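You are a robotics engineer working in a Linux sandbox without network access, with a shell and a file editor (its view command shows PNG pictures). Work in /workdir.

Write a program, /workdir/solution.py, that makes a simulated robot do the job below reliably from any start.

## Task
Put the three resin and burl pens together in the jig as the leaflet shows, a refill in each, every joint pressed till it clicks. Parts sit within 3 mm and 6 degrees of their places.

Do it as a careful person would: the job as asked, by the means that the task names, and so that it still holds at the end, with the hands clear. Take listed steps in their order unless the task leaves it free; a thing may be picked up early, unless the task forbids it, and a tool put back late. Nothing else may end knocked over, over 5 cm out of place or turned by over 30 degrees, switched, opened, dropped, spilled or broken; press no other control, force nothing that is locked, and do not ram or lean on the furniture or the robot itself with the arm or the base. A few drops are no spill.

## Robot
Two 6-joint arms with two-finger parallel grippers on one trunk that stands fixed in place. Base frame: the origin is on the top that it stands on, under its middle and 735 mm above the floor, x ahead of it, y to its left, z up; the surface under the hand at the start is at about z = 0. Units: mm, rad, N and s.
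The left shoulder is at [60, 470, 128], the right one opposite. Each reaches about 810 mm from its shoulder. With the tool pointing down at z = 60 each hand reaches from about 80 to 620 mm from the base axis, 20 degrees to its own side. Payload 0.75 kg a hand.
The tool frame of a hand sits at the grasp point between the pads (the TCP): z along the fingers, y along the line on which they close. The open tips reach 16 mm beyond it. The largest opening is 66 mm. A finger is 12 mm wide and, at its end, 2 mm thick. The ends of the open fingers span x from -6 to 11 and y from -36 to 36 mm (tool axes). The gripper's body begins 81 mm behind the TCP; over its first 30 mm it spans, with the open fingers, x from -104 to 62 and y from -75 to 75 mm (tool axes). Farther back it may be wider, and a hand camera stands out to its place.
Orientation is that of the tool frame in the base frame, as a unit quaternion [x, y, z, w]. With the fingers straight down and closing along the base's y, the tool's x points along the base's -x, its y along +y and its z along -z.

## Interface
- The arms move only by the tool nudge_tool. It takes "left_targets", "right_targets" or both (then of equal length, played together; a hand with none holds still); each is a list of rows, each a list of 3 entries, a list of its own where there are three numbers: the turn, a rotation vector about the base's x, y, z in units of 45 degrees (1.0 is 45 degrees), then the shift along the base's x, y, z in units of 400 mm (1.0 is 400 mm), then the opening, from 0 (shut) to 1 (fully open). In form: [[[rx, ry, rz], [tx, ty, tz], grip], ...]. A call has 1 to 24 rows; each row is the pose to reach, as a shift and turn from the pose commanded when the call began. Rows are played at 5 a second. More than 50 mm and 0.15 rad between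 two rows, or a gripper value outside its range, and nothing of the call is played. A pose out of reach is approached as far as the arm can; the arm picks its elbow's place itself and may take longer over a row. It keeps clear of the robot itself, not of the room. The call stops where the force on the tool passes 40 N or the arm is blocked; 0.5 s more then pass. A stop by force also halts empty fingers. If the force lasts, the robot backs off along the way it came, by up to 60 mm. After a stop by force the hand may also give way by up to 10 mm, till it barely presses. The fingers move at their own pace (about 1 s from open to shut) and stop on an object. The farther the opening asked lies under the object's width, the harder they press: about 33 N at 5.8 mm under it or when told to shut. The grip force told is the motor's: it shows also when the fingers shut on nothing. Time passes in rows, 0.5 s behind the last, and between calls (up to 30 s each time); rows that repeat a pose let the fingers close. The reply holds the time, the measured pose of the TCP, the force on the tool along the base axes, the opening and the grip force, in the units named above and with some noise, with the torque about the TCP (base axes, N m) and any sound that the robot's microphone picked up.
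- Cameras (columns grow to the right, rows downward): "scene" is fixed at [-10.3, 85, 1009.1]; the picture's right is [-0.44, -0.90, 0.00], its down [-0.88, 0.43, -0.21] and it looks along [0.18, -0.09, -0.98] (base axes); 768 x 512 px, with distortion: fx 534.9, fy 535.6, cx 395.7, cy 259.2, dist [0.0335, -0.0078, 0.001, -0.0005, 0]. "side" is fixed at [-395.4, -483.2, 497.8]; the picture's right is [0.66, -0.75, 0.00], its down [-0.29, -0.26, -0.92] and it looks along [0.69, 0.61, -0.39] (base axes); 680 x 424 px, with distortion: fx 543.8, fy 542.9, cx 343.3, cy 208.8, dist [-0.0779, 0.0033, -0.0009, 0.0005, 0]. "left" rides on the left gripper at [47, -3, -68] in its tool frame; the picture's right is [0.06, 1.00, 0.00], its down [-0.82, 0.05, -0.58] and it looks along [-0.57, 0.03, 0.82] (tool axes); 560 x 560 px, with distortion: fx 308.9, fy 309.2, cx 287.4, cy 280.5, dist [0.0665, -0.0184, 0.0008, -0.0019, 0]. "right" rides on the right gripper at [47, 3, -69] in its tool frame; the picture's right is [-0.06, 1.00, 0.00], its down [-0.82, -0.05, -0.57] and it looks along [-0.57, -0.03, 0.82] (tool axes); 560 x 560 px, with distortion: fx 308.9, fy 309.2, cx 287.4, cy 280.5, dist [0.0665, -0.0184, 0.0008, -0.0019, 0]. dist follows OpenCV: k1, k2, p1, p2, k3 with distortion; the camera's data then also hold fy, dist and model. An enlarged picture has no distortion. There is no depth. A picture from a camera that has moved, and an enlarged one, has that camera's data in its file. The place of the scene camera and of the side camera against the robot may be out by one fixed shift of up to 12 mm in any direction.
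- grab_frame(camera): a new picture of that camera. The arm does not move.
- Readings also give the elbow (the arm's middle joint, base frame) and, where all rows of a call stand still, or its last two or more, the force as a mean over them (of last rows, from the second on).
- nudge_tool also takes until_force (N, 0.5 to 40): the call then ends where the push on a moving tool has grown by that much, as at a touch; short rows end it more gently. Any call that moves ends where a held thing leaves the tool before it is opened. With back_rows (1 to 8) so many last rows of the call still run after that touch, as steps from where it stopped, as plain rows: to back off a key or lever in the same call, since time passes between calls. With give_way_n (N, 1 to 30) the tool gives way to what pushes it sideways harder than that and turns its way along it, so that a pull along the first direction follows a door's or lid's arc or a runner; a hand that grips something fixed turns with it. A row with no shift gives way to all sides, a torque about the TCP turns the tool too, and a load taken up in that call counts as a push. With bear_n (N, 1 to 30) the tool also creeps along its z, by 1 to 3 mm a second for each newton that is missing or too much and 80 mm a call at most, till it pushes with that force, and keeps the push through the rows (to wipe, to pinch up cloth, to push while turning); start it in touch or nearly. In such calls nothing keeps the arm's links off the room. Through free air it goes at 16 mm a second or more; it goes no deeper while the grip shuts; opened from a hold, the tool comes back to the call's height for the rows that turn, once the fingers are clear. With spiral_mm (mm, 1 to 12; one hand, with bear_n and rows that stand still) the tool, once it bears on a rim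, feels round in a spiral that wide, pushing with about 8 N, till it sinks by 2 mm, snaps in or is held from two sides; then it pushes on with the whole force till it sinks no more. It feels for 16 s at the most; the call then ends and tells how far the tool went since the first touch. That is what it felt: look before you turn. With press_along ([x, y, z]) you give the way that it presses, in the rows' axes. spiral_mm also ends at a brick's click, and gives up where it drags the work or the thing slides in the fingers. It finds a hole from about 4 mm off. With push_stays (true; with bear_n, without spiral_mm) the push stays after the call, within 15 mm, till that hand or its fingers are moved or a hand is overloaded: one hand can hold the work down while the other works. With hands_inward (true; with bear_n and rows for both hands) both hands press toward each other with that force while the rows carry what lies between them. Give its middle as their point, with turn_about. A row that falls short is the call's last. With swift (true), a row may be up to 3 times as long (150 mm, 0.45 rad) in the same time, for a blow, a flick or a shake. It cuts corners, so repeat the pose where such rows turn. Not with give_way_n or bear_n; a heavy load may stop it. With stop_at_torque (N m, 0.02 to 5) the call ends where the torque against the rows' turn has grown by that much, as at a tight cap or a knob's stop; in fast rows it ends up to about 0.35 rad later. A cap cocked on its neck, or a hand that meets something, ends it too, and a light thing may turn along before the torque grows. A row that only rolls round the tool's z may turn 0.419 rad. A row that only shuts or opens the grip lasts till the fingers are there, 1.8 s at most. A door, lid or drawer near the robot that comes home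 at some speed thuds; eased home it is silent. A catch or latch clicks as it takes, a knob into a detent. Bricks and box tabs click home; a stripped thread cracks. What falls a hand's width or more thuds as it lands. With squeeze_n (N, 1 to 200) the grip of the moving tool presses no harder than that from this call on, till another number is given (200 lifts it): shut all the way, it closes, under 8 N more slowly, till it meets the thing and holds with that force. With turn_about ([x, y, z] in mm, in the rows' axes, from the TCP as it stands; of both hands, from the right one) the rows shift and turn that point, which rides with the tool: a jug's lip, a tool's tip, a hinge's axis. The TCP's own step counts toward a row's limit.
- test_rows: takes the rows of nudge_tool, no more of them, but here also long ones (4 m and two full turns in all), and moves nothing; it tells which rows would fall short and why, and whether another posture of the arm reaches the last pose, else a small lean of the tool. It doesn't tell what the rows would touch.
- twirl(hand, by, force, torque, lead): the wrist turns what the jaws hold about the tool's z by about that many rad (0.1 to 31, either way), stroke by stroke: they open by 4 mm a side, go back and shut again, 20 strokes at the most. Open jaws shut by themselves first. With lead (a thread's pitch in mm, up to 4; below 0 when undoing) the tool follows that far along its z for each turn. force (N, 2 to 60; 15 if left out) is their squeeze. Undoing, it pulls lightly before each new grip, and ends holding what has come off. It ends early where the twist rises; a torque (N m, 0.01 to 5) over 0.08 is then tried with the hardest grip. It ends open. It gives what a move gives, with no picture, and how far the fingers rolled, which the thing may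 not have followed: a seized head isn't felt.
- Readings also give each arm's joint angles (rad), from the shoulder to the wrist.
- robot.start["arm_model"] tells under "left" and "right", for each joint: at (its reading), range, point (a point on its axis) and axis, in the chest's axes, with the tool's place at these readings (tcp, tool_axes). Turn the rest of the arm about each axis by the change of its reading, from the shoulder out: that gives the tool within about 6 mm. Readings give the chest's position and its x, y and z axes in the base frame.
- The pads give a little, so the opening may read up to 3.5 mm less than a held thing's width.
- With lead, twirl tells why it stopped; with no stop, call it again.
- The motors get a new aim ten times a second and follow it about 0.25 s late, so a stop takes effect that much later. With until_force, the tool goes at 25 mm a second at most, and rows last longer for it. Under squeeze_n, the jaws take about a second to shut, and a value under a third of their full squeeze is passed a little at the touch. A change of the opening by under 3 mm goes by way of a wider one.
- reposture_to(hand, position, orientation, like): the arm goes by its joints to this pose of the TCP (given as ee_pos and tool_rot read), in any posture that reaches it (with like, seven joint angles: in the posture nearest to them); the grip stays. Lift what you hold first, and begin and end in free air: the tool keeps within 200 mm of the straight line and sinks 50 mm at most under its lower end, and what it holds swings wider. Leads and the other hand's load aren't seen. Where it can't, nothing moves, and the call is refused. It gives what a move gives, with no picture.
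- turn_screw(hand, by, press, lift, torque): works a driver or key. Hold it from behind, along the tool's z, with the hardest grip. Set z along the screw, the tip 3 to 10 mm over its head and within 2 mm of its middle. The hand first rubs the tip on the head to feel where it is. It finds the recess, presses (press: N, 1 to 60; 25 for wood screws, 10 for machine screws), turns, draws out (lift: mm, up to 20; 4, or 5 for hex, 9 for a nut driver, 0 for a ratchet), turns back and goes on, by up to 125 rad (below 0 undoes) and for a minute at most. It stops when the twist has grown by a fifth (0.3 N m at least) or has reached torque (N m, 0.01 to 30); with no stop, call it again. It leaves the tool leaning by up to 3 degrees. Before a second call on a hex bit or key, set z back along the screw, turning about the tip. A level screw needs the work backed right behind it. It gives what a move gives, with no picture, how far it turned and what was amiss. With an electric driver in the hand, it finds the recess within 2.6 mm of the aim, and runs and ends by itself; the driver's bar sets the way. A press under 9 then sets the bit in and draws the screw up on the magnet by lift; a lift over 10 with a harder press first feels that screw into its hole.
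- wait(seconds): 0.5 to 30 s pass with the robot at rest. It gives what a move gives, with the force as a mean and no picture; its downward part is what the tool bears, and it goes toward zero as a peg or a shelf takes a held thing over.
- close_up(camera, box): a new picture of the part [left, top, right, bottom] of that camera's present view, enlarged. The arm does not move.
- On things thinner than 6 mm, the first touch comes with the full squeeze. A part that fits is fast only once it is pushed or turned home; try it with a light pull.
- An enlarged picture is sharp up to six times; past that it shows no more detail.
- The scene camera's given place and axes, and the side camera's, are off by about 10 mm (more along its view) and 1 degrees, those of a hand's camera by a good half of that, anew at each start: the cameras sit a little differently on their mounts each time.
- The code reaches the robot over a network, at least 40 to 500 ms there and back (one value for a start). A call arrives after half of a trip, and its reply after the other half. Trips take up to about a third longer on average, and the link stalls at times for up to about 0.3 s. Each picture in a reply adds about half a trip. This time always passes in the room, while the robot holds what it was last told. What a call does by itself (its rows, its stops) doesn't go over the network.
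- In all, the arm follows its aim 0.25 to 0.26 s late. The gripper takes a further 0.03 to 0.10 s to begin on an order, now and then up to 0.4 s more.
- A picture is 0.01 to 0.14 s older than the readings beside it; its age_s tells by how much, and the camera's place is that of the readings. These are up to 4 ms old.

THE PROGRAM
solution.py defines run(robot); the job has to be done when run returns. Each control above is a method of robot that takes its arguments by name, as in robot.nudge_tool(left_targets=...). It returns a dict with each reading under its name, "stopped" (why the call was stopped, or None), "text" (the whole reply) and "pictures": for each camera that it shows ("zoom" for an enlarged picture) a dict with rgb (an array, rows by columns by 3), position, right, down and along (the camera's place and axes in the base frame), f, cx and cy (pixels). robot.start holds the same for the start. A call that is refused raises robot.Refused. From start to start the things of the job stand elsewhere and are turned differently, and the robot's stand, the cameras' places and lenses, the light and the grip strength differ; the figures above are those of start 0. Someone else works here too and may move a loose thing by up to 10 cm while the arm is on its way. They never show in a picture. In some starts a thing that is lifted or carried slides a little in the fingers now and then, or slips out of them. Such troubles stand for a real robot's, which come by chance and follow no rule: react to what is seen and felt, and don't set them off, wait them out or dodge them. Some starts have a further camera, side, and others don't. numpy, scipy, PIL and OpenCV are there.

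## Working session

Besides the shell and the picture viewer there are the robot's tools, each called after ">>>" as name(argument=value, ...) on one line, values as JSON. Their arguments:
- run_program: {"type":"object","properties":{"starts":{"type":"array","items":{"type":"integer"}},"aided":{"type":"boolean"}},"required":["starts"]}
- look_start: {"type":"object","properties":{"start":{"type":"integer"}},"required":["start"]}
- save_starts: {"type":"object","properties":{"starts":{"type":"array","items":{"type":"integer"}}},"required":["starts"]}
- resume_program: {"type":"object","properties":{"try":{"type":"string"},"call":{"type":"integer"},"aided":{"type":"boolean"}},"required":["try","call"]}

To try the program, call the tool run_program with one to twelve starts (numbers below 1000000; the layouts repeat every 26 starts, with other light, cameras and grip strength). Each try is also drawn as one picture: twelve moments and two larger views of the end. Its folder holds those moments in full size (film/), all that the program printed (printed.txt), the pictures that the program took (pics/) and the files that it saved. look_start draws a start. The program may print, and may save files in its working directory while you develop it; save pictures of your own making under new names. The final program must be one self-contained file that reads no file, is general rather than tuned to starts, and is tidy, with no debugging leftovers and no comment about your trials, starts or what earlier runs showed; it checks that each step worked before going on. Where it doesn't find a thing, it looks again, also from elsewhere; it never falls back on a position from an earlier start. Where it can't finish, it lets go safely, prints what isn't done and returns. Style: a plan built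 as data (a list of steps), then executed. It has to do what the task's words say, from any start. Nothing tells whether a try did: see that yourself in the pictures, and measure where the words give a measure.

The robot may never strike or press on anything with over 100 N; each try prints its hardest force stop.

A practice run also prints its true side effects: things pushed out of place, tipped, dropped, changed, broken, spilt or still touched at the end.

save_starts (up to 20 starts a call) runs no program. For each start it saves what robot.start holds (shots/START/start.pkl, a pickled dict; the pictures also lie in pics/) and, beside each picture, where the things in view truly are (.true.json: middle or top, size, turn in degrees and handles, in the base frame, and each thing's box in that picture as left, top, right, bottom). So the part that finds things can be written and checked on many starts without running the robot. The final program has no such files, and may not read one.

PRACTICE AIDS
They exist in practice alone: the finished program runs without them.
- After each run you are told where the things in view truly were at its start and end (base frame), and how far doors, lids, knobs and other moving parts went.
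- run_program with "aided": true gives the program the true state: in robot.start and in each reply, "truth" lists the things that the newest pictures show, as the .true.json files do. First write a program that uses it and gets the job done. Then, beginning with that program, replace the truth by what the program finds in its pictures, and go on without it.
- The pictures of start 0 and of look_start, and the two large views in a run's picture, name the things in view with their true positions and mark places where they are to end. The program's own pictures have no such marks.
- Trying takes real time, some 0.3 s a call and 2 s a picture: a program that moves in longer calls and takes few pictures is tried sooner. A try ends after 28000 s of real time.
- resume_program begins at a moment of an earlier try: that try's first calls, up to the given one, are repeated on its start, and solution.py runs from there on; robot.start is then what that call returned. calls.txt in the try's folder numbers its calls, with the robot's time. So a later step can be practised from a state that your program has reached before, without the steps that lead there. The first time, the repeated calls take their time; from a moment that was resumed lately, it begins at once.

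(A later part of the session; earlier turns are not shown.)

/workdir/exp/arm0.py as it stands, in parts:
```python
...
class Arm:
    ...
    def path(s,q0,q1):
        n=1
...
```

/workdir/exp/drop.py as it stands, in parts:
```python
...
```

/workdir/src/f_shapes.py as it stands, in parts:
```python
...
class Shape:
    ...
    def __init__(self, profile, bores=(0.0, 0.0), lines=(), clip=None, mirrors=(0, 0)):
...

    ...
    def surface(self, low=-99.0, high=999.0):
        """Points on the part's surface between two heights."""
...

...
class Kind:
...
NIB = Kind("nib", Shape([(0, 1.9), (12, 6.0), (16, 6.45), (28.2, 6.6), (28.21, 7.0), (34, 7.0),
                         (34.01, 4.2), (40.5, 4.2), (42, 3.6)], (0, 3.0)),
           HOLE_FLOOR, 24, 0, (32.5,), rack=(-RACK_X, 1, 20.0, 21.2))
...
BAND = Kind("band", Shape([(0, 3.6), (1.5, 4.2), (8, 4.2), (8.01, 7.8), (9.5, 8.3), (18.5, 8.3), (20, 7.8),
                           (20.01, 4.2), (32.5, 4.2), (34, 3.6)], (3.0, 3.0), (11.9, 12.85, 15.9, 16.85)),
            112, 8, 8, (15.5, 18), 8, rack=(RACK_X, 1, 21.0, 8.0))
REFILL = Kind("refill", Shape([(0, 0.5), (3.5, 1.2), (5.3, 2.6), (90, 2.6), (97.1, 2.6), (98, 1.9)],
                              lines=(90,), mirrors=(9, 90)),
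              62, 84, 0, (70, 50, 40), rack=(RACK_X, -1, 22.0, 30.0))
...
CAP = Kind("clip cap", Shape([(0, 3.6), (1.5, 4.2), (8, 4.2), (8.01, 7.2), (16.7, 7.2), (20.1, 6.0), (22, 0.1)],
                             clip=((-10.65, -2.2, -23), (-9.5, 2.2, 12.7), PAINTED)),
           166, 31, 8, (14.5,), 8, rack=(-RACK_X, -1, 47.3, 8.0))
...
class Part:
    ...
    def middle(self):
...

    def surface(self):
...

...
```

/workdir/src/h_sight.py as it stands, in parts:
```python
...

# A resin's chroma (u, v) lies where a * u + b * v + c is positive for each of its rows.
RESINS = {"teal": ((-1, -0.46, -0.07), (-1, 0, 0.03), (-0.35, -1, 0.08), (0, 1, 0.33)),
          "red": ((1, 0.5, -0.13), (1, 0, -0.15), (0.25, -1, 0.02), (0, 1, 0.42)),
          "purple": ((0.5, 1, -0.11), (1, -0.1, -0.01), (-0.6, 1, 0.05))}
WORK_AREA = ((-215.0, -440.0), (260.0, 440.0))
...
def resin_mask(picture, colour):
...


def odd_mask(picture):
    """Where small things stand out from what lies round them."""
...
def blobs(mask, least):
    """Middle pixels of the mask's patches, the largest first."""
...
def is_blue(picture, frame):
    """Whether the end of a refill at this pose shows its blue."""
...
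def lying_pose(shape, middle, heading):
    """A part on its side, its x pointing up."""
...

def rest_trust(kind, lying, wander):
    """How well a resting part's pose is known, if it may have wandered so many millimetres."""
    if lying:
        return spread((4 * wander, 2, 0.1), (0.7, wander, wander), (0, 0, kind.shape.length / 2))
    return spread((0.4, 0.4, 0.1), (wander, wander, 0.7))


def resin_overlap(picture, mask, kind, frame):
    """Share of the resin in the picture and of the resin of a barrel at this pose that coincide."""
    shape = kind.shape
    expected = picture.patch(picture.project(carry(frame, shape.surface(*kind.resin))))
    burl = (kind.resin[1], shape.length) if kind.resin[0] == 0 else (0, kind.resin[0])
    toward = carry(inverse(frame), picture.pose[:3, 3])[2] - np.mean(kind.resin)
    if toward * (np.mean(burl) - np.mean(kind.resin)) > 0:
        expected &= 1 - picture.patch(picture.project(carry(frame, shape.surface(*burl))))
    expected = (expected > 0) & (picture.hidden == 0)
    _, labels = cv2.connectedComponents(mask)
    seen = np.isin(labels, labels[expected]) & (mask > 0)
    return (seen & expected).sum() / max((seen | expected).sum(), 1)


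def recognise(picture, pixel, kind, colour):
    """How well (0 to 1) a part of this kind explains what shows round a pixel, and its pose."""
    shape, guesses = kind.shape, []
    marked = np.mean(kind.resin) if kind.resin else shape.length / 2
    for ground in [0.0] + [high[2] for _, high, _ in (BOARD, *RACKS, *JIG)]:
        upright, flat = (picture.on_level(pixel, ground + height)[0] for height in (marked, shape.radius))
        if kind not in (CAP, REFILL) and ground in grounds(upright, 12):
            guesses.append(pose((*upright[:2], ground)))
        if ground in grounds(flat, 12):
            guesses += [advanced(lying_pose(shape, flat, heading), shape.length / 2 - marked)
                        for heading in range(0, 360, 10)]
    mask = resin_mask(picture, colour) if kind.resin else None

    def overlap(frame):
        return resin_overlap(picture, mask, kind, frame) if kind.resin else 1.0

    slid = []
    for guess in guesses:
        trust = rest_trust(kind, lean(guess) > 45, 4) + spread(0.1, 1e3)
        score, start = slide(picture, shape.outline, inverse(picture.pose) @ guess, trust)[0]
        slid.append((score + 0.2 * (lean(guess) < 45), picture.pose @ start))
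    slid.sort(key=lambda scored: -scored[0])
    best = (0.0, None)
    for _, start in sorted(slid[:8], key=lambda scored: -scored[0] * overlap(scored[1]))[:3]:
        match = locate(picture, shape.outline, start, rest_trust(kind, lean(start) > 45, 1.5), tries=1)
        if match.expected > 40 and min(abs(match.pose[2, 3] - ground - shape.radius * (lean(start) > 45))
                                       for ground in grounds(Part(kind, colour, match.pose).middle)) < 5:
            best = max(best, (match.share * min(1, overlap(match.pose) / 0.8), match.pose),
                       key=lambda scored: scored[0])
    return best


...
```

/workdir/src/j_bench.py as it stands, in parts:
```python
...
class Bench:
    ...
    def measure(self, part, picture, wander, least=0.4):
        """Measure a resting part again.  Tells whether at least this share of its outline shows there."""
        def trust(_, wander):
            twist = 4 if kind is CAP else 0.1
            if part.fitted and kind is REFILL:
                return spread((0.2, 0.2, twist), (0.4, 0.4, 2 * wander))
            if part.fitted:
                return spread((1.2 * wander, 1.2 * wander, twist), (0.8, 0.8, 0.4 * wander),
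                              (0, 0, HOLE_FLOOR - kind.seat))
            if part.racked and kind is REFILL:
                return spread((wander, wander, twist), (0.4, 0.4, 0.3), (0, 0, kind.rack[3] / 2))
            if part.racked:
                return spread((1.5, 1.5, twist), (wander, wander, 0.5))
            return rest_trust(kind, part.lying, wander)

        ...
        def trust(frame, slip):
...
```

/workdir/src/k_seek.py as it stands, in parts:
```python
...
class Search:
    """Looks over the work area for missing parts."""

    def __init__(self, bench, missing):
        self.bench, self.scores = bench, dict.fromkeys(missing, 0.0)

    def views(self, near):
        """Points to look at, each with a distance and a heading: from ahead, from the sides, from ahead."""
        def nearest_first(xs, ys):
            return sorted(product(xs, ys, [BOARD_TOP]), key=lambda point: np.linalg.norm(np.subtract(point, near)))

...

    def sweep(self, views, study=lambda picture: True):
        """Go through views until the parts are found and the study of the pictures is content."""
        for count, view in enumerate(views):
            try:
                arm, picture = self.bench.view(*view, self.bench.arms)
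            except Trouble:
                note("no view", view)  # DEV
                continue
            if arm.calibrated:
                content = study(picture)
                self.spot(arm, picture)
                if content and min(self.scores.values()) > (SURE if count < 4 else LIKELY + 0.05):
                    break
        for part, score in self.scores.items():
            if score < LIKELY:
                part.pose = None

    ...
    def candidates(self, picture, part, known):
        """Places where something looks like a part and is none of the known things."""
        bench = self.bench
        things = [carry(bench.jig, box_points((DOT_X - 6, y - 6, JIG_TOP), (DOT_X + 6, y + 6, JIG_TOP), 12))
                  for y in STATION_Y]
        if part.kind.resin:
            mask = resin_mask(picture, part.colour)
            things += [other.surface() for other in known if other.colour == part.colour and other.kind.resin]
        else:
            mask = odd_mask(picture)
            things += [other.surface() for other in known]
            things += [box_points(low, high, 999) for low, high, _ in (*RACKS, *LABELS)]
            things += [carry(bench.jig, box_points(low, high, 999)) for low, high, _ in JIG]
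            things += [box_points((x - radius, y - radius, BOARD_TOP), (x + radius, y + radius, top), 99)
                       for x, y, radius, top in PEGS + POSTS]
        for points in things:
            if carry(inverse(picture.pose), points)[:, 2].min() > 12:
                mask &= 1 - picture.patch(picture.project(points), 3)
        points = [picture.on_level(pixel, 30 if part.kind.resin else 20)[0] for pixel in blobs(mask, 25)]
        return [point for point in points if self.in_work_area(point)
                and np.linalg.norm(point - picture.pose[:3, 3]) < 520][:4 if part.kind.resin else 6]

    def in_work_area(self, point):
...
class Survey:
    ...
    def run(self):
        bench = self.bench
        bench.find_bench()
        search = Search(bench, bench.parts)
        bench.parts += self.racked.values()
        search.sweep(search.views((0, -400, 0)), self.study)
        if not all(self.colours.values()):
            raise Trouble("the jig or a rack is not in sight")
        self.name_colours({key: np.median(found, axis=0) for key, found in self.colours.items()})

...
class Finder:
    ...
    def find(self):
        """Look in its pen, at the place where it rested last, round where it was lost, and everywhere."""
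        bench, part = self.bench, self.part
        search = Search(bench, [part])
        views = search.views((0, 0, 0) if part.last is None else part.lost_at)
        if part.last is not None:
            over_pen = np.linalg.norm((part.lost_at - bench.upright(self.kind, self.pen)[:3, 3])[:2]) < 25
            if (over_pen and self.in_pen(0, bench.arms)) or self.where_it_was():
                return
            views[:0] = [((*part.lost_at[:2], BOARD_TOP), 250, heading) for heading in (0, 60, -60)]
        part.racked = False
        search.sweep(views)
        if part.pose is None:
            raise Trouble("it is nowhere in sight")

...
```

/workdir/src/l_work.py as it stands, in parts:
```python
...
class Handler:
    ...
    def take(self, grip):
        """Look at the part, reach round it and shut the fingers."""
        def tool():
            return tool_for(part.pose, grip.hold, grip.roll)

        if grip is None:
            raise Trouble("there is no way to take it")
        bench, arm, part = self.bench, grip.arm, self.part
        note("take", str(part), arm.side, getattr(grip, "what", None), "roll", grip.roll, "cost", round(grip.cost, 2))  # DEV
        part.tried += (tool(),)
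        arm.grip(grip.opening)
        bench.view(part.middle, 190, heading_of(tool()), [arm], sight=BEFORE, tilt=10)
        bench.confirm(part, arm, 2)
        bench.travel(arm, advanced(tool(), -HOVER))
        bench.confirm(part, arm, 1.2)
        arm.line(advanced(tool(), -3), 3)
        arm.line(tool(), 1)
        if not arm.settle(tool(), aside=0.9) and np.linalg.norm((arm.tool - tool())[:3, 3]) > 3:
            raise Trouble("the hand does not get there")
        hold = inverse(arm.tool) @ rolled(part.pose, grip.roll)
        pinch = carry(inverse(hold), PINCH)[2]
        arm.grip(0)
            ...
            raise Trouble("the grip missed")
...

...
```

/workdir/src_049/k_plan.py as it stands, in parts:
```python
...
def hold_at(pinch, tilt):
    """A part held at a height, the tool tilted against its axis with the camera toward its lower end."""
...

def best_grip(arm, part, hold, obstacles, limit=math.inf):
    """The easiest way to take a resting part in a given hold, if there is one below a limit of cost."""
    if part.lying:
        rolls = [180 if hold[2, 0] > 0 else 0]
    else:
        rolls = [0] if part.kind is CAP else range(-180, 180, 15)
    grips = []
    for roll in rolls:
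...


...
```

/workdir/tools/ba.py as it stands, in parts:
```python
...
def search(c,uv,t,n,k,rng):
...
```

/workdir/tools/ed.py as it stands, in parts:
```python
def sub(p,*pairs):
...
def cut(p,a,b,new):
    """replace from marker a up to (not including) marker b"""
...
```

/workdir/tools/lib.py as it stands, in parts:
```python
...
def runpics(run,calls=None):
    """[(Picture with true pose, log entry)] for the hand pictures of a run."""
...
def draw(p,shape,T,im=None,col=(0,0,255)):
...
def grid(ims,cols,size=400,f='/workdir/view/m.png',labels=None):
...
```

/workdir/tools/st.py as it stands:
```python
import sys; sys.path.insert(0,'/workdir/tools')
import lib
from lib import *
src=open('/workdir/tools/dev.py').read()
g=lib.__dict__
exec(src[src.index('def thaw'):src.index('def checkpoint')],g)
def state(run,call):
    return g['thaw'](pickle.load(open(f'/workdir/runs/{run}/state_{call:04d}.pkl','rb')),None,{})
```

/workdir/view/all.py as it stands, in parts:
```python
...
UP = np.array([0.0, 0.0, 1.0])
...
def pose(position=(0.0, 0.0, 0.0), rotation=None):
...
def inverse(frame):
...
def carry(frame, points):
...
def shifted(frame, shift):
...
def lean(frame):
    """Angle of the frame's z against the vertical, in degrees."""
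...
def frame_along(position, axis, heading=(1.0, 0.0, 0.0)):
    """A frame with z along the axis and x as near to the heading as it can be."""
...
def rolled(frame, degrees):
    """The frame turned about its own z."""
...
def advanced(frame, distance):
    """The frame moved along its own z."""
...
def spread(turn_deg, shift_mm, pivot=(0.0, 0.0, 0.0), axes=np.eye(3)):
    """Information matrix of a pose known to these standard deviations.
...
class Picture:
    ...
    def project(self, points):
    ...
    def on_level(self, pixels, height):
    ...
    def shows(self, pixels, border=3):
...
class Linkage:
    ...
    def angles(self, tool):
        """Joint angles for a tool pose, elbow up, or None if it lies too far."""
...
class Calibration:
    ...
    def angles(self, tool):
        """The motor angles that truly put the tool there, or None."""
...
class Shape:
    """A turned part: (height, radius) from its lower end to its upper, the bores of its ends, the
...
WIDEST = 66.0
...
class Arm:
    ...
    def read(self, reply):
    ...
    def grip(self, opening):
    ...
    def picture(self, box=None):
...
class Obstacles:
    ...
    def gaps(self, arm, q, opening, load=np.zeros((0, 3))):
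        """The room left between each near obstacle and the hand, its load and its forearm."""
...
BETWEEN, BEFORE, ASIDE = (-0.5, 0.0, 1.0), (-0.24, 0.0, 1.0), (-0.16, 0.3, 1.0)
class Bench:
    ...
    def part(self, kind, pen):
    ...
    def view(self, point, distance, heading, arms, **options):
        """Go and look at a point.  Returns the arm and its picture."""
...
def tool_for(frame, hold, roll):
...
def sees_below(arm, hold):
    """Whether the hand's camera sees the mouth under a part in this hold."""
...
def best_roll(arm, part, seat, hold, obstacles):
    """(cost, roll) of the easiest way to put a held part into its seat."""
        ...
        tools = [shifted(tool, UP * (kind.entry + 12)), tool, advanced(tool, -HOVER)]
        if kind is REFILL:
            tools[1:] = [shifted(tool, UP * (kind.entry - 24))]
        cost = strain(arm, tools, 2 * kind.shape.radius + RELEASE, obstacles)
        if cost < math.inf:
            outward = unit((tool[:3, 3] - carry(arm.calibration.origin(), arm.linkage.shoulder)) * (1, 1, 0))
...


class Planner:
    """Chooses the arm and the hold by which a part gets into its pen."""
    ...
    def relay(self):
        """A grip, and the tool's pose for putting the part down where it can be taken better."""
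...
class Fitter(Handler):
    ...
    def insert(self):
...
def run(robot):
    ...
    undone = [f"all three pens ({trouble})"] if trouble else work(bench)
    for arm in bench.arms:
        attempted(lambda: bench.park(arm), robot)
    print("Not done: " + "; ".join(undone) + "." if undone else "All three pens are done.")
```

```bash
cd /workdir && python3 - <<'E'
import sys; sys.path.insert(0,'tools')
from ed import *
sub('src/h_sight.py',"""          "purple": ((0.5, 1, -0.11), (1, -0.1, -0.01), (-0.6, 1, 0.05))}""",
"""          "purple": ((0.5, 1, -0.11), (1, -0.1, -0.01), (-0.6, 1, 0.05)),
          "blue": ((-1, 0, 0.05), (-1, 1, -0.2), (0, 1, -0.12))}""",
"# A resin's chroma","# A colour's chroma",
"    marked = np.mean(kind.resin) if kind.resin else shape.length / 2\n","    marked = np.mean(kind.resin or (BLUE_END if kind is REFILL else (0, shape.length)))\n",
"""        return resin_overlap(picture, mask, kind, frame) if kind.resin else 1.0
""","""        if kind is REFILL:
            return float(is_blue(picture, frame))
        return resin_overlap(picture, mask, kind, frame) if kind.resin else 1.0
""","match.expected > 40","match.expected > 30")
sub('src/f_shapes.py','REFILL = Kind(','BLUE_END = (90, 98)\nREFILL = Kind(')
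sub('src/k_seek.py',"""    def __init__(self, bench, missing):
        self.bench, self.scores = bench, dict.fromkeys(missing, 0.0)

    def views(self, near):""","""    def __init__(self, bench, missing, near):
        self.bench, self.scores, self.near = bench, dict.fromkeys(missing, 0.0), np.asarray(near)

    def views(self):""",
"key=lambda point: np.linalg.norm(np.subtract(point, near)))","key=lambda point: np.linalg.norm(point - self.near))",
"""        search = Search(bench, bench.parts)
""","""        search = Search(bench, bench.parts, (0, -400, 0))
""","search.views((0, -400, 0))","search.views()",
"""        search = Search(bench, [part])
        views = search.views((0, 0, 0) if part.last is None else part.lost_at)
""","""        search = Search(bench, [part], (0, 0, 0) if part.last is None else part.lost_at)
        views = search.views()
""",
"""        else:
            mask = odd_mask(picture)
""","""        elif part.kind is REFILL:
            mask = resin_mask(picture, "blue")
            things += [other.surface() for other in known]
        else:
            mask = odd_mask(picture)
""",
"""        points = [picture.on_level(pixel, 30 if part.kind.resin else 20)[0] for pixel in blobs(mask, 25)]
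        return [point for point in points if self.in_work_area(point)
                and np.linalg.norm(point - picture.pose[:3, 3]) < 520][:4 if part.kind.resin else 6]
""","""        points = [picture.on_level(pixel, 30)[0] for pixel in blobs(mask, 12 if part.kind is REFILL else 25)]
        if not part.kind.resin:
            points = sorted([*points[:14], self.near], key=lambda point: np.linalg.norm((point - self.near)[:2]))
        return [point for point in points if self.in_work_area(point) and picture.shows(picture.project(point))
                and np.linalg.norm(point - picture.pose[:3, 3]) < 520][:4]
""")
E
cat > tools/t27.py <<'E'
import sys,re,time; sys.path.insert(0,'/workdir/tools')
from st import *
cases=[('050_start23','black nib',(-58,293,39)),('050_start23','silver band',(41,186,35)),('050_start19','silver nib',(-99,183,39)),('050_start19','purple refill',(152,-276,17)),('050_start0','black nib',(-51,286,39)),('050_start0','red refill',(186,-215,3)),('050_start1','gold nib',(-64,119,26)),('050_start1','silver band',(101,127,35))]
ims=[];lab=[]
for run,name,xy in cases:
    L=open(f'runs/{run}/out.txt').read().split('\n'); i=next(k for k,l in enumerate(L) if l.startswith('DROP '+name))
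    looks=[int(l.split()[1]) for l in L[i:i+60] if l.startswith('   look')][1:4]
    kind=next(k for k in (NIB,BAND,REFILL,CAP) if name.endswith(k.name)); n=0
    pics=runpics(run,set(range(looks[0],looks[-1]+7)))
    for p,e in pics:
        if e['box'] is None:
            wide=p; continue
        c=p.on_level(p.size/2,20)[0]
        if np.linalg.norm(c[:2]-xy[:2])>(60 if kind is REFILL else 22) or n>=3: continue
        px=p.size/2
        if kind is REFILL:
            b=blobs(resin_mask(p,'blue'),25); print('wide blobs',[wide.on_level(x,5)[0].round() for x in blobs(resin_mask(wide,'blue'),12)][:6])
            if not b: continue
            px=b[0]
        t=time.time(); sc,fr=recognise(p,px,kind,name.split()[0]); n+=1
        print(run,name,e['call'],round(sc,2),None if fr is None else (Part(kind,'',fr).middle.round(),round(lean(fr))),xy,round(time.time()-t,1))
        ims.append(p.rgb[...,::-1].copy() if fr is None else draw(p,kind.shape,fr)); lab.append(f'{name} {sc:.2f}')
grid(ims,7,230,labels=lab)
E
python3 tools/t27.py
```

```text
050_start23 black nib 112 0.79 (array([-60., 293.,  39.]), 0) (-58, 293, 39) 0.3
050_start23 black nib 119 0.77 (array([-61., 293.,  39.]), 0) (-58, 293, 39) 0.4
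050_start23 black nib 129 0.8 (array([-60., 293.,  39.]), 0) (-58, 293, 39) 0.2
050_start23 silver band 1382 0.3 (array([ 37., 186.,  36.]), 0) (41, 186, 35) 0.3
050_start23 silver band 1389 0.81 (array([ 38., 186.,  35.]), 0) (41, 186, 35) 0.3
wide blobs [array([  58., -453.,    5.]), array([ 192., -291.,    5.])]
050_start19 purple refill 1475 0.58 (array([ 148., -299.,    3.]), 91) (152, -276, 17) 0.3
wide blobs [array([ 145., -434.,    5.]), array([ 191., -293.,    5.])]
050_start19 purple refill 1483 0.0 None (152, -276, 17) 0.3
wide blobs [array([ 199., -504.,    5.]), array([ -70., -451.,    5.]), array([ 109., -245.,    5.])]
050_start19 purple refill 1493 0.7 (array([ 129., -433.,    2.]), 90) (152, -276, 17) 0.3
050_start0 black nib 119 0.74 (array([-50., 286.,  39.]), 0) (-51, 286, 39) 0.3
050_start0 black nib 127 0.75 (array([-51., 286.,  39.]), 0) (-51, 286, 39) 0.3
050_start0 black nib 135 0.66 (array([-50., 286.,  39.]), 0) (-51, 286, 39) 0.3
wide blobs [array([  83., -437.,    5.]), array([ 216., -247.,    5.])]
050_start0 red refill 1559 0.88 (array([ 185., -217.,    3.]), 91) (186, -215, 3) 0.3
wide blobs [array([ 164., -419.,    5.])]
050_start1 gold nib 48 0.66 (array([-64., 119.,  25.]), 90) (-64, 119, 26) 0.2
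050_start1 gold nib 57 0.4 (array([-64., 118.,  25.]), 89) (-64, 119, 26) 0.3
050_start1 gold nib 67 0.47 (array([-64., 118.,  25.]), 90) (-64, 119, 26) 0.3
050_start1 silver band 313 0.72 (array([101., 127.,  35.]), 0) (101, 127, 35) 0.2
050_start1 silver band 315 0.15 (array([ 91., 138.,  37.]), 90) (101, 127, 35) 0.3
050_start1 silver band 322 0.79 (array([101., 127.,  35.]), 0) (101, 127, 35) 0.2
```

View /workdir/view/m.png

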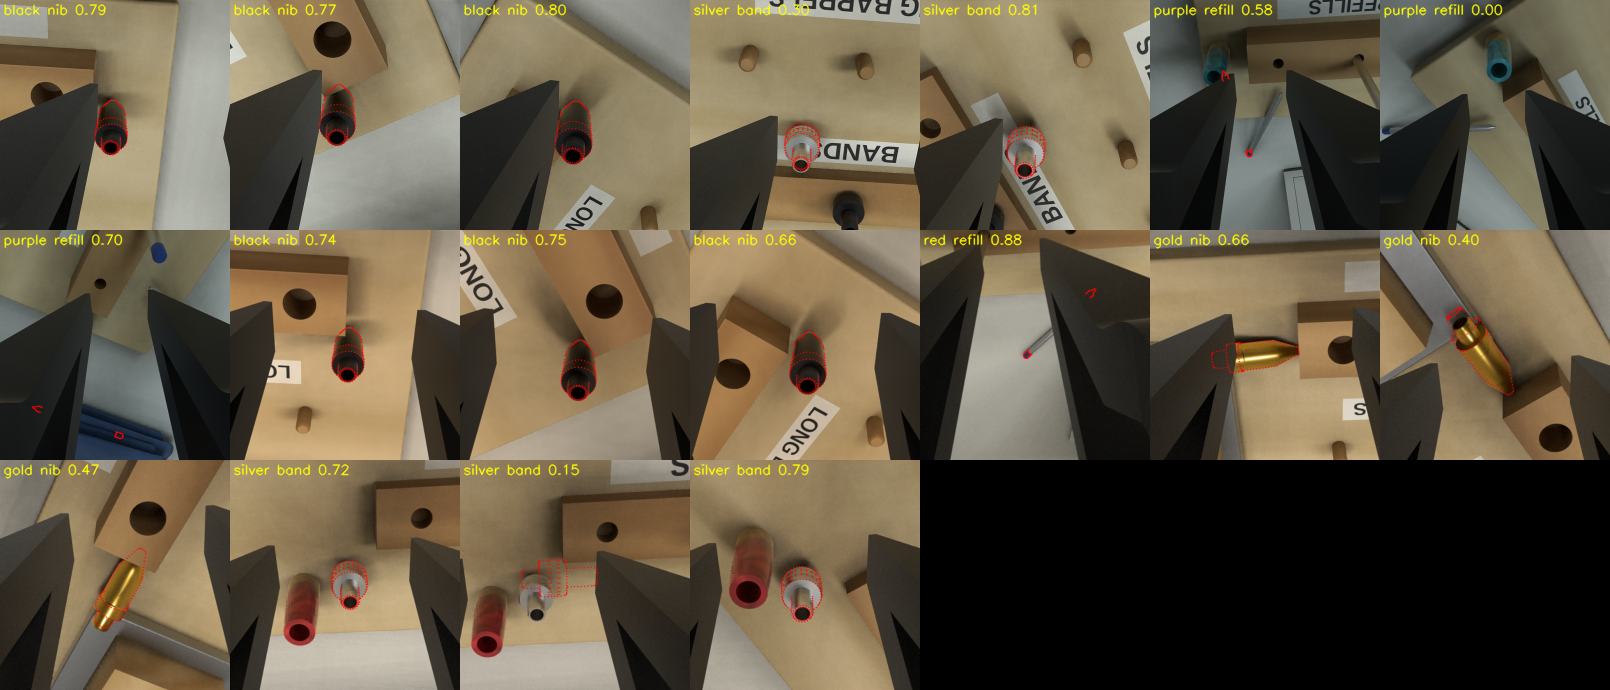

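```bash
cd /workdir && python3 - <<'E'
import sys; sys.path.insert(0,'tools')
from ed import *
sub('src/h_sight.py',"""    shape, guesses = kind.shape, []
""","""    shape, guesses = Shape(kind.shape.profile, kind.shape.bores, kind.shape.lines, kind.shape.clip), []
""","""            guesses += [advanced(lying_pose(shape, flat, heading), shape.length / 2 - marked)
                        for heading in range(0, 360, 10)]
""","""            guesses += [rolled(advanced(lying_pose(shape, flat, heading), shape.length / 2 - marked), roll)
                        for heading in range(0, 360, 5 if kind is REFILL else 10)
                        for roll in ((-60, 60, 180) if kind is CAP else (0,))]
""")
sub('src/k_seek.py',"""            try:
                arm, picture = self.bench.view(*view, self.bench.arms)
""","""            try:
                arm, picture = self.bench.view(*view, self.bench.arms, sight=sight)
""","def sweep(self, views, study=lambda picture: True):","def sweep(self, views, sight, study=lambda picture: True):",
"search.sweep(search.views(), self.study)","search.sweep(search.views(), BETWEEN, self.study)",
"        search.sweep(views)\n","""        for arm in bench.arms:
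            arm.opening = WIDEST
        search.sweep(views, BEFORE)
""")
sub('src/k_plan.py',"""def best_grip(arm, part, hold, obstacles, limit=math.inf):
    \"\"\"The easiest way to take a resting part in a given hold, if there is one below a limit of cost.\"\"\"
    if part.lying:
        rolls = [180 if hold[2, 0] > 0 else 0]
""","""def best_grip(arm, part, hold, obstacles, limit=math.inf):
    \"\"\"The easiest way to take a resting part in a given hold, if there is one below a limit of cost.\"\"\"
    if part.lying:
        hold = shifted(hold, UP * max(0, 5.6 - part.kind.shape.radius))   # a thin part goes between the very tips
        across = carry(inverse(part.pose), part.pose[:3, 3] + UP * (-1 if hold[2, 0] > 0 else 1))
        rolls = [math.degrees(math.atan2(across[1], across[0]))]
""")
E
sed -i 's/^DROP_KINDS = .*/DROP_KINDS = ("nib", "band", "refill", "clip cap")\nPLAN = [step for step in PLAN if step[2] == "red"]\nDROP_PEN = dict.fromkeys(DROP_KINDS, "red")\nATTEMPTS = 4/' exp/drop.py; cat exp/drop.py | tail -6; python3 - <<'E'
import sys; sys.path.insert(0,'/workdir/tools')
from lib import *
print(hold_at(14,60).round(2)); print(lying_pose(CAP.shape,(0,0,0),0).round(2))
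E
```

```text
DROP_PEN = {}
DROP_KINDS = ("nib", "band", "refill", "clip cap")
PLAN = [step for step in PLAN if step[2] == "red"]
DROP_PEN = dict.fromkeys(DROP_KINDS, "red")
ATTEMPTS = 4
Handler.lift = lift
[[-0.5   0.   -0.87 15.42]
 [ 0.    1.    0.    0.  ]
 [ 0.87  0.   -0.5  19.  ]
 [ 0.    0.    0.    1.  ]]
[[  0.   0.   1. -11.]
 [  0.  -1.   0.   0.]
 [  1.   0.   0.   0.]
 [  0.   0.   0.   1.]]
```

```bash
cd /workdir && python3 - <<'E'
import sys; sys.path.insert(0,'tools')
from ed import *
cut('src/h_sight.py','def rest_trust(','def resin_overlap','''def rest_trust(kind, frame, wander):
    """How well a resting part's pose is known, if it may have wandered so many millimetres."""
    if lean(frame) < 45:
        return spread((0.4, 0.4, 0.1), (wander, wander, 0.7))
    return spread((4 * wander, 2, 10 if kind is CAP else 0.1), (0.7, wander, wander), UP * kind.shape.length / 2,
                  frame_along((0, 0, 0), UP, frame[2, :3])[:3, :3])


''')
sub('src/h_sight.py','rest_trust(kind, lean(guess) > 45, 4)','rest_trust(kind, guess, 4)','rest_trust(kind, lean(start) > 45, 1.5)','rest_trust(kind, start, 1.5)')
sub('src/j_bench.py','def trust(_, wander):','def trust(frame, wander):','rest_trust(kind, part.lying, wander)','rest_trust(kind, frame, wander)')
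sub('src/l_work.py','hold = inverse(arm.tool) @ rolled(part.pose, grip.roll)','hold = inverse(arm.tool) @ rolled(part.pose, 0 if self.kind is CAP else grip.roll)')
E
python3 tools/t27.py | grep -v wide; python3 tools/mk.py exp/drop.py
```

```text
050_start23 black nib 112 0.79 (array([-60., 293.,  39.]), 0) (-58, 293, 39) 0.4
050_start23 black nib 119 0.77 (array([-61., 293.,  39.]), 0) (-58, 293, 39) 0.6
050_start23 black nib 129 0.8 (array([-60., 293.,  39.]), 0) (-58, 293, 39) 0.2
050_start23 silver band 1382 0.3 (array([ 37., 186.,  36.]), 0) (41, 186, 35) 0.3
050_start23 silver band 1389 0.81 (array([ 38., 186.,  35.]), 0) (41, 186, 35) 0.3
050_start19 purple refill 1475 0.61 (array([ 152., -271.,    3.]), 91) (152, -276, 17) 0.6
050_start19 purple refill 1483 0.0 None (152, -276, 17) 0.5
050_start19 purple refill 1493 0.78 (array([ 129., -434.,    2.]), 91) (152, -276, 17) 0.6
050_start0 black nib 119 0.74 (array([-50., 286.,  39.]), 0) (-51, 286, 39) 0.4
050_start0 black nib 127 0.75 (array([-51., 286.,  39.]), 0) (-51, 286, 39) 0.4
050_start0 black nib 135 0.66 (array([-50., 286.,  39.]), 0) (-51, 286, 39) 0.3
050_start0 red refill 1559 0.98 (array([ 186., -215.,    3.]), 90) (186, -215, 3) 0.5
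050_start1 gold nib 48 0.66 (array([-63., 119.,  25.]), 90) (-64, 119, 26) 0.2
050_start1 gold nib 57 0.4 (array([-64., 118.,  25.]), 89) (-64, 119, 26) 0.4
050_start1 gold nib 67 0.47 (array([-64., 118.,  25.]), 90) (-64, 119, 26) 0.4
050_start1 silver band 313 0.72 (array([101., 127.,  35.]), 0) (101, 127, 35) 0.3
050_start1 silver band 315 0.15 (array([ 91., 138.,  37.]), 90) (101, 127, 35) 0.4
050_start1 silver band 322 0.79 (array([101., 127.,  35.]), 0) (101, 127, 35) 0.3
```

>>> run_program(starts=[0,1,2,4])

```text
start 0: the program ran to its end; ended at 489 s after 277 calls; force stops 0; side effects: none; picture: runs/051_start0/film.png
truly, at the start (base frame, mm): gold nib middle [217.0, 185.0, 41.0], turned -90.0 degrees; ink refill middle [363.0, -136.0, 71.0], turned -90.0 degrees; silver nib middle [217.0, 237.0, 41.0], turned -90.0 degrees; ink refill middle [364.0, -188.0, 71.0], turned -90.0 degrees; black nib middle [217.0, 289.0, 41.0], turned -90.0 degrees; ink refill middle [364.0, -239.0, 71.0], turned -90.0 degrees; long teal barrel middle [118.0, 171.0, 29.0], turned -33.0 degrees; gold band middle [363.0, 289.0, 38.0], turned -90.0 degrees; short teal barrel middle [410.0, -177.0, 39.0], turned 100.0 degrees; gold clip cap middle [215.0, -187.0, 46.0], turned -90.0 degrees; long red barrel middle [422.0, 290.0, 47.0], turned 25.0 degrees; silver band middle [363.0, 185.0, 38.0], turned -90.0 degrees; short red barrel middle [279.0, -313.0, 21.0], turned 137.0 degrees; silver clip cap middle [215.0, -239.0, 46.0], turned -90.0 degrees; long purple barrel middle [167.0, 58.0, 29.0], turned -35.0 degrees; black band middle [363.0, 237.0, 38.0], turned -90.0 degrees
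truly, at the end (base frame, mm): gold nib middle [217.0, 185.0, 41.0], turned -90.0 degrees; ink refill middle [362.0, -136.0, 71.0], turned -90.0 degrees; silver nib middle [271.0, 25.0, 49.0], turned -106.0 degrees; ink refill middle [358.0, -239.0, 55.0], turned 5.0 degrees; black nib middle [217.0, 289.0, 41.0], turned -90.0 degrees; ink refill middle [365.0, -240.0, 71.0], turned -89.0 degrees; long teal barrel middle [118.0, 171.0, 29.0], turned -33.0 degrees; gold band middle [363.0, 289.0, 38.0], turned -90.0 degrees; short teal barrel middle [410.0, -177.0, 39.0], turned 100.0 degrees; gold clip cap middle [215.0, -187.0, 46.0], turned -90.0 degrees; long red barrel middle [271.0, 25.0, 91.0], turned -13.0 degrees; silver band middle [271.0, 25.0, 129.0], turned 32.0 degrees; short red barrel middle [279.0, -313.0, 21.0], turned 137.0 degrees; silver clip cap middle [215.0, -239.0, 46.0], turned -90.0 degrees; long purple barrel middle [167.0, 58.0, 29.0], turned -35.0 degrees; black band middle [363.0, 237.0, 38.0], turned -90.0 degrees
DROP silver nib [ 7.8 -3.4  2.8] [-65.6 209.2  58.9]
TROUBLE silver nib dropped
DROP silver band [-17.1  12.8   2. ] [ 56.  173.5  38.5]
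TROUBLE silver band dropped
DROP red refill [-10.1  -5.1   6.9] [  63.7 -216.4   69.8]
TROUBLE red refill dropped
TROUBLE red refill there is no way to take it
TROUBLE red refill there is no way to take it
TROUBLE red refill there is no way to take it
Not done: the red pen, from its refill on (there is no way to take it).

start 1: the program ran to its end; ended at 606 s after 371 calls; force stops 0; side effects: none; picture: runs/051_start1/film.png
truly, at the start (base frame, mm): gold nib middle [217.0, -15.0, 41.0], turned -90.0 degrees; ink refill middle [363.0, -336.0, 71.0], turned -90.0 degrees; silver nib middle [217.0, 37.0, 41.0], turned -90.0 degrees; ink refill middle [364.0, -388.0, 71.0], turned -90.0 degrees; black nib middle [217.0, 89.0, 41.0], turned -90.0 degrees; ink refill middle [364.0, -439.0, 71.0], turned -90.0 degrees; long teal barrel middle [361.0, -237.0, 47.0], turned -101.0 degrees; gold band middle [363.0, 89.0, 38.0], turned -90.0 degrees; short teal barrel middle [185.0, -415.0, 39.0], turned -96.0 degrees; gold clip cap middle [215.0, -387.0, 46.0], turned -90.0 degrees; long red barrel middle [427.0, 114.0, 47.0], turned 81.0 degrees; silver band middle [363.0, -15.0, 38.0], turned -90.0 degrees; short red barrel middle [400.0, -71.0, 39.0], turned 71.0 degrees; silver clip cap middle [215.0, -439.0, 46.0], turned -90.0 degrees; long purple barrel middle [379.0, 162.0, 29.0], turned -177.0 degrees; black band middle [363.0, 37.0, 38.0], turned -90.0 degrees
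truly, at the end (base frame, mm): gold nib middle [217.0, -15.0, 41.0], turned -90.0 degrees; ink refill middle [362.0, -336.0, 71.0], turned -90.0 degrees; silver nib middle [271.0, -175.0, 49.0], turned -108.0 degrees; ink refill middle [331.0, -445.0, 21.0], turned -5.0 degrees; black nib middle [217.0, 89.0, 41.0], turned -90.0 degrees; ink refill middle [365.0, -440.0, 71.0], turned -89.0 degrees; long teal barrel middle [361.0, -237.0, 47.0], turned -101.0 degrees; gold band middle [363.0, 89.0, 38.0], turned -90.0 degrees; short teal barrel middle [185.0, -415.0, 39.0], turned -96.0 degrees; gold clip cap middle [215.0, -387.0, 46.0], turned -90.0 degrees; long red barrel middle [271.0, -175.0, 91.0], turned 51.0 degrees; silver band middle [271.0, -175.0, 129.0], turned 112.0 degrees; short red barrel middle [400.0, -71.0, 39.0], turned 71.0 degrees; silver clip cap middle [215.0, -439.0, 46.0], turned -90.0 degrees; long purple barrel middle [379.0, 162.0, 29.0], turned -177.0 degrees; black band middle [363.0, 37.0, 38.0], turned -90.0 degrees
DROP silver nib [ -1.  -21.    8.3] [-71.9 190.9  52.3]
TROUBLE silver nib dropped
DROP silver band [20.3 -4.2  8.9] [ 93.  154.5  44.9]
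TROUBLE silver band dropped
DROP red refill [-29.4 -31.6   9. ] [  46.6 -245.3   77.4]
TROUBLE red refill dropped
TROUBLE red refill there is no way to take it
TROUBLE red refill there is no way to take it
TROUBLE red refill there is no way to take it
Not done: the red pen, from its refill on (there is no way to take it).

start 2: the program ran to its end; ended at 557 s after 347 calls; force stops 0; side effects: none; picture: runs/051_start2/film.png
truly, at the start (base frame, mm): gold nib middle [217.0, 85.0, 41.0], turned -90.0 degrees; ink refill middle [363.0, -236.0, 71.0], turned -90.0 degrees; silver nib middle [217.0, 137.0, 41.0], turned -90.0 degrees; ink refill middle [364.0, -288.0, 71.0], turned -90.0 degrees; black nib middle [217.0, 189.0, 41.0], turned -90.0 degrees; ink refill middle [364.0, -339.0, 71.0], turned -90.0 degrees; long teal barrel middle [389.0, -116.0, 47.0], turned 111.0 degrees; gold band middle [363.0, 189.0, 38.0], turned -90.0 degrees; short teal barrel middle [117.0, -137.0, 21.0], turned -164.0 degrees; gold clip cap middle [215.0, -287.0, 46.0], turned -90.0 degrees; long red barrel middle [350.0, 19.0, 47.0], turned 105.0 degrees; silver band middle [363.0, 85.0, 38.0], turned -90.0 degrees; short red barrel middle [124.0, -20.0, 21.0], turned 67.0 degrees; silver clip cap middle [215.0, -339.0, 46.0], turned -90.0 degrees; long purple barrel middle [395.0, 45.0, 47.0], turned -115.0 degrees; black band middle [363.0, 137.0, 38.0], turned -90.0 degrees
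truly, at the end (base frame, mm): gold nib middle [217.0, 85.0, 41.0], turned -90.0 degrees; ink refill middle [363.0, -236.0, 71.0], turned -90.0 degrees; silver nib middle [271.0, -75.0, 49.0], turned -161.0 degrees; ink refill middle [305.0, -304.0, 21.0], turned 19.0 degrees; black nib middle [217.0, 189.0, 41.0], turned -90.0 degrees; ink refill middle [364.0, -339.0, 71.0], turned -90.0 degrees; long teal barrel middle [389.0, -116.0, 47.0], turned 111.0 degrees; gold band middle [363.0, 189.0, 38.0], turned -90.0 degrees; short teal barrel middle [117.0, -137.0, 21.0], turned -164.0 degrees; gold clip cap middle [215.0, -287.0, 46.0], turned -90.0 degrees; long red barrel middle [271.0, -75.0, 91.0], turned 106.0 degrees; silver band middle [271.0, -75.0, 129.0], turned -93.0 degrees; short red barrel middle [124.0, -20.0, 21.0], turned 67.0 degrees; silver clip cap middle [215.0, -339.0, 46.0], turned -90.0 degrees; long purple barrel middle [395.0, 45.0, 47.0], turned -115.0 degrees; black band middle [363.0, 137.0, 38.0], turned -90.0 degrees
DROP silver nib [-24.   24.5   6.7] [-97.8 237.7  60.8]
TROUBLE silver nib dropped
DROP silver band [ 4.3 -4.9  6.1] [ 72.9 159.2  43.5]
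TROUBLE silver band dropped
DROP red refill [-20.6   6.8  13.2] [  52.8 -206.8   78.5]
TROUBLE red refill dropped
TROUBLE red refill there is no way to take it
TROUBLE red refill there is no way to take it
TROUBLE red refill there is no way to take it
Not done: the red pen, from its refill on (there is no way to take it).

start 4: the program ran to its end; ended at 644 s after 347 calls; force stops 0; side effects: none; picture: runs/051_start4/film.png
truly, at the start (base frame, mm): gold nib middle [217.0, -15.0, 41.0], turned -90.0 degrees; ink refill middle [363.0, -336.0, 71.0], turned -90.0 degrees; silver nib middle [217.0, 37.0, 41.0], turned -90.0 degrees; ink refill middle [364.0, -388.0, 71.0], turned -90.0 degrees; black nib middle [217.0, 89.0, 41.0], turned -90.0 degrees; ink refill middle [364.0, -439.0, 71.0], turned -90.0 degrees; long teal barrel middle [159.0, -182.0, 29.0], turned 84.0 degrees; gold band middle [363.0, 89.0, 38.0], turned -90.0 degrees; short teal barrel middle [293.0, -364.0, 39.0], turned -96.0 degrees; gold clip cap middle [215.0, -387.0, 46.0], turned -90.0 degrees; long red barrel middle [264.0, 165.0, 29.0], turned 77.0 degrees; silver band middle [363.0, -15.0, 38.0], turned -90.0 degrees; short red barrel middle [144.0, -266.0, 21.0], turned 45.0 degrees; silver clip cap middle [215.0, -439.0, 46.0], turned -90.0 degrees; long purple barrel middle [360.0, -176.0, 47.0], turned 3.0 degrees; black band middle [363.0, 37.0, 38.0], turned -90.0 degrees
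truly, at the end (base frame, mm): gold nib middle [217.0, -15.0, 41.0], turned -90.0 degrees; ink refill middle [363.0, -336.0, 71.0], turned -90.0 degrees; silver nib middle [271.0, -175.0, 49.0], turned -125.0 degrees; ink refill middle [446.0, -397.0, 16.0], turned 80.0 degrees; black nib middle [217.0, 89.0, 41.0], turned -90.0 degrees; ink refill middle [364.0, -439.0, 71.0], turned -90.0 degrees; long teal barrel middle [159.0, -182.0, 29.0], turned 84.0 degrees; gold band middle [363.0, 89.0, 38.0], turned -90.0 degrees; short teal barrel middle [293.0, -364.0, 39.0], turned -96.0 degrees; gold clip cap middle [215.0, -387.0, 46.0], turned -90.0 degrees; long red barrel middle [272.0, -178.0, 91.0], turned 12.0 degrees; silver band middle [272.0, -179.0, 129.0], turned 91.0 degrees; short red barrel middle [144.0, -266.0, 21.0], turned 45.0 degrees; silver clip cap middle [215.0, -439.0, 46.0], turned -90.0 degrees; long purple barrel middle [360.0, -176.0, 47.0], turned 3.0 degrees; black band middle [363.0, 37.0, 38.0], turned -90.0 degrees
DROP silver nib [-20.9  -7.1  13.7] [-94.4 205.6  59.1]
TROUBLE silver nib dropped
DROP silver band [-18.9 -15.3  13.5] [ 53.5 145.   50.5]
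TROUBLE silver band dropped
DROP red refill [-10.3   1.3  11.3] [  62.8 -211.4   76.1]
TROUBLE red refill dropped
TROUBLE red refill there is no way to take it
TROUBLE red refill there is no way to take it
TROUBLE red refill there is no way to take it
Not done: the red pen, from its refill on (there is no way to take it).
```

```bash
cd /workdir; for s in 0 1 2 4; do sed -n '/DROP red refill/,/no way/p' runs/051_start$s/out.txt | grep "spot\|checkp" | cut -c1-150 | tail -5; grep "checkp" runs/051_start$s/out.txt | tail -2| head -1; done; cat > tools/t28.py <<'E'
import sys,re,time; sys.path.insert(0,'/workdir/tools')
from st import *
import lib
for s in (0,1,2,4):
    run=f'051_start{s}'; c=int(sorted(glob.glob(f'runs/{run}/state_*'))[-2][-8:-4]); b=state(run,c)
    for a in b.arms: a.fouls=lambda tool:False; a.lens.hidden=np.zeros((560,560),np.uint8)
    part=b.part(REFILL,'red'); print(s,part.middle.round(1),part.pose[:3,2].round(2))
    P=Planner(b,part,'red'); 
    for arm in b.arms[1:]:
      for pinch in (70,50):
        for tilt in (52,60,68,75,82,90):
            hold=hold_at(pinch,tilt); h=shifted(hold,UP*3.0); tool=tool_for(part.pose,h,180 if hold[2,0]>0 else 0); q=arm.angles(tool)
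            print('  ',pinch,tilt,'below',sees_below(arm,hold),'seat',round(best_roll(arm,part,P.seat,hold,P.round_seat)[0],1),'gap',None if q is None else [P.round_part.gaps(arm,q,o).min().round(1) for o in (5,12)],'cost',round(best_grip(arm,part,hold,P.round_part).cost,1))
    t=time.time(); print(P.relay(),time.time()-t)
E
python3 tools/t28.py
```

```text
== checkpoint 257 red refill fit cpu 45
   spot red refill 0.0 [  64.4 -218.8  120.7] None
   spot red refill 0.0 [ 122.4 -297.4   30. ] None
   spot red refill 0.61 [  79.8 -320.3   30. ] (array([  79.7, -278.6,   20.6]), 90)
   spot red refill 0.73 [  76.3 -410.7   30. ] (array([  45.8, -433.2,    2.7]), 91)
== checkpoint 272 red refill fit cpu 50
== checkpoint 350 trouble cpu 68
== checkpoint 353 red refill fit cpu 68
   spot red refill 0.0 [  49.4 -247.6  146.9] None
   spot red refill 0.81 [  35.6 -312.6   30. ] (array([  41.3, -269.7,   20.5]), 90)
== checkpoint 366 red refill fit cpu 71
== checkpoint 225 trouble cpu 37
== checkpoint 228 red refill fit cpu 37
   spot red refill 0.0 [  55.7 -207.3  148.7] None
   spot red refill 0.77 [  27.7 -269.4   30. ] (array([  14.6, -229.1,   20.6]), 90)
== checkpoint 314 red refill fit cpu 53
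== checkpoint 326 trouble cpu 52
== checkpoint 329 red refill fit cpu 52
   spot red refill 0.0 [  64.9 -213.2  146.7] None
   spot red refill 0.75 [ 108.9 -417.9   30. ] (array([ 163.2, -430.9,    2.2]), 90)
== checkpoint 342 red refill fit cpu 55
0 [  45.8 -433.2    2.7] [ 1.    0.02 -0.01]
   70 52 below False seat 0.1 gap [np.float64(-52.8), np.float64(-52.8)] cost inf
   70 60 below False seat 0.2 gap [np.float64(-42.9), np.float64(-42.9)] cost inf
   70 68 below False seat 0.2 gap [np.float64(-33.7), np.float64(-33.7)] cost inf
   70 75 below False seat 0.1 gap [np.float64(-26.9), np.float64(-26.9)] cost inf
   70 82 below False seat 0.1 gap [np.float64(-21.5), np.float64(-21.5)] cost inf
   70 90 below False seat 0.1 gap [np.float64(-16.9), np.float64(-16.9)] cost inf
   50 52 below False seat 0.2 gap [np.float64(-53.2), np.float64(-53.2)] cost inf
   50 60 below False seat 0.2 gap [np.float64(-42.6), np.float64(-42.6)] cost inf
   50 68 below False seat 0.2 gap [np.float64(-33.5), np.float64(-33.5)] cost inf
   50 75 below False seat 0.1 gap [np.float64(-26.7), np.float64(-26.7)] cost inf
   50 82 below False seat 0.0 gap [np.float64(-21.2), np.float64(-21.2)] cost inf
   50 90 below False seat 0.1 gap [np.float64(-16.6), np.float64(-16.6)] cost inf
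(None, None) 0.05639982223510742
1 [  41.3 -269.7   20.5] [-0.08 -1.   -0.  ]
   70 52 below False seat 0.1 gap [np.float64(-53.2), np.float64(-53.2)] cost inf
   70 60 below False seat 0.1 gap [np.float64(-40.7), np.float64(-40.7)] cost inf
   70 68 below False seat 0.1 gap [np.float64(-32.6), np.float64(-32.6)] cost inf
   70 75 below False seat 0.1 gap [np.float64(-17.2), np.float64(-17.2)] cost inf
   70 82 below False seat 0.1 gap [np.float64(-1.7), np.float64(-1.7)] cost inf
   70 90 below False seat 0.1 gap [np.float64(0.6), np.float64(-3.4)] cost inf
   50 52 below True seat 0.1 gap [np.float64(-42.6), np.float64(-42.6)] cost inf
   50 60 below False seat 0.1 gap [np.float64(-27.5), np.float64(-27.5)] cost inf
   50 68 below False seat 0.1 gap [np.float64(-18.3), np.float64(-18.3)] cost inf
   50 75 below False seat 0.1 gap [np.float64(-4.2), np.float64(-4.2)] cost inf
   50 82 below False seat 0.1 gap [np.float64(-4.4), np.float64(-3.4)] cost inf
   50 90 below False seat 0.1 gap [np.float64(-2.3), np.float64(-3.5)] cost inf
(None, None) 0.12833595275878906
2 [  14.6 -229.1   20.6] [ 0.32 -0.95 -0.  ]
   70 52 below False seat 0.1 gap [np.float64(-27.2), np.float64(-27.2)] cost inf
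   70 60 below False seat 0.1 gap [np.float64(-14.6), np.float64(-14.6)] cost inf
   70 68 below False seat 0.1 gap [np.float64(-6.1), np.float64(-6.1)] cost inf
   70 75 below False seat 0.1 gap [np.float64(-3.3), np.float64(-3.3)] cost inf
   70 82 below False seat 0.0 gap [np.float64(-1.1), np.float64(-1.1)] cost inf
   70 90 below False seat 0.1 gap [np.float64(-2.4), np.float64(-2.4)] cost inf
   50 52 below False seat 0.1 gap [np.float64(-17.2), np.float64(-17.2)] cost inf
   50 60 below False seat 0.2 gap [np.float64(-1.6), np.float64(-1.6)] cost inf
   50 68 below False seat 0.1 gap [np.float64(-2.9), np.float64(-2.9)] cost inf
   50 75 below False seat 0.1 gap [np.float64(-6.2), np.float64(-6.2)] cost inf
   50 82 below False seat 0.0 gap [np.float64(0.9), np.float64(0.9)] cost 2.3
   50 90 below False seat 0.1 gap [np.float64(1.6), np.float64(1.6)] cost 1.4
(None, None) 6.518448114395142
4 [ 163.2 -430.9    2.2] [-1.   -0.03  0.  ]
   70 52 below False seat 0.1 gap [np.float64(-52.6), np.float64(-52.6)] cost inf
   70 60 below False seat 0.1 gap [np.float64(-42.2), np.float64(-42.2)] cost inf
   70 68 below False seat 0.1 gap [np.float64(-33.2), np.float64(-33.2)] cost inf
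   70 75 below False seat 0.1 gap [np.float64(-26.5), np.float64(-26.5)] cost inf
   70 82 below False seat 0.0 gap [np.float64(-21.2), np.float64(-21.2)] cost inf
   70 90 below False seat 0.1 gap [np.float64(-16.8), np.float64(-16.8)] cost inf
   50 52 below True seat 0.1 gap [np.float64(-52.6), np.float64(-52.6)] cost inf
   50 60 below True seat 0.1 gap [np.float64(-42.2), np.float64(-42.2)] cost inf
   50 68 below False seat 0.1 gap [np.float64(-33.2), np.float64(-33.2)] cost inf
   50 75 below False seat 0.0 gap [np.float64(-26.6), np.float64(-26.6)] cost inf
   50 82 below False seat 0.0 gap [np.float64(-21.2), np.float64(-21.2)] cost inf
   50 90 below False seat 0.1 gap [np.float64(-16.8), np.float64(-16.8)] cost inf
(None, None) 0.07138824462890625
```

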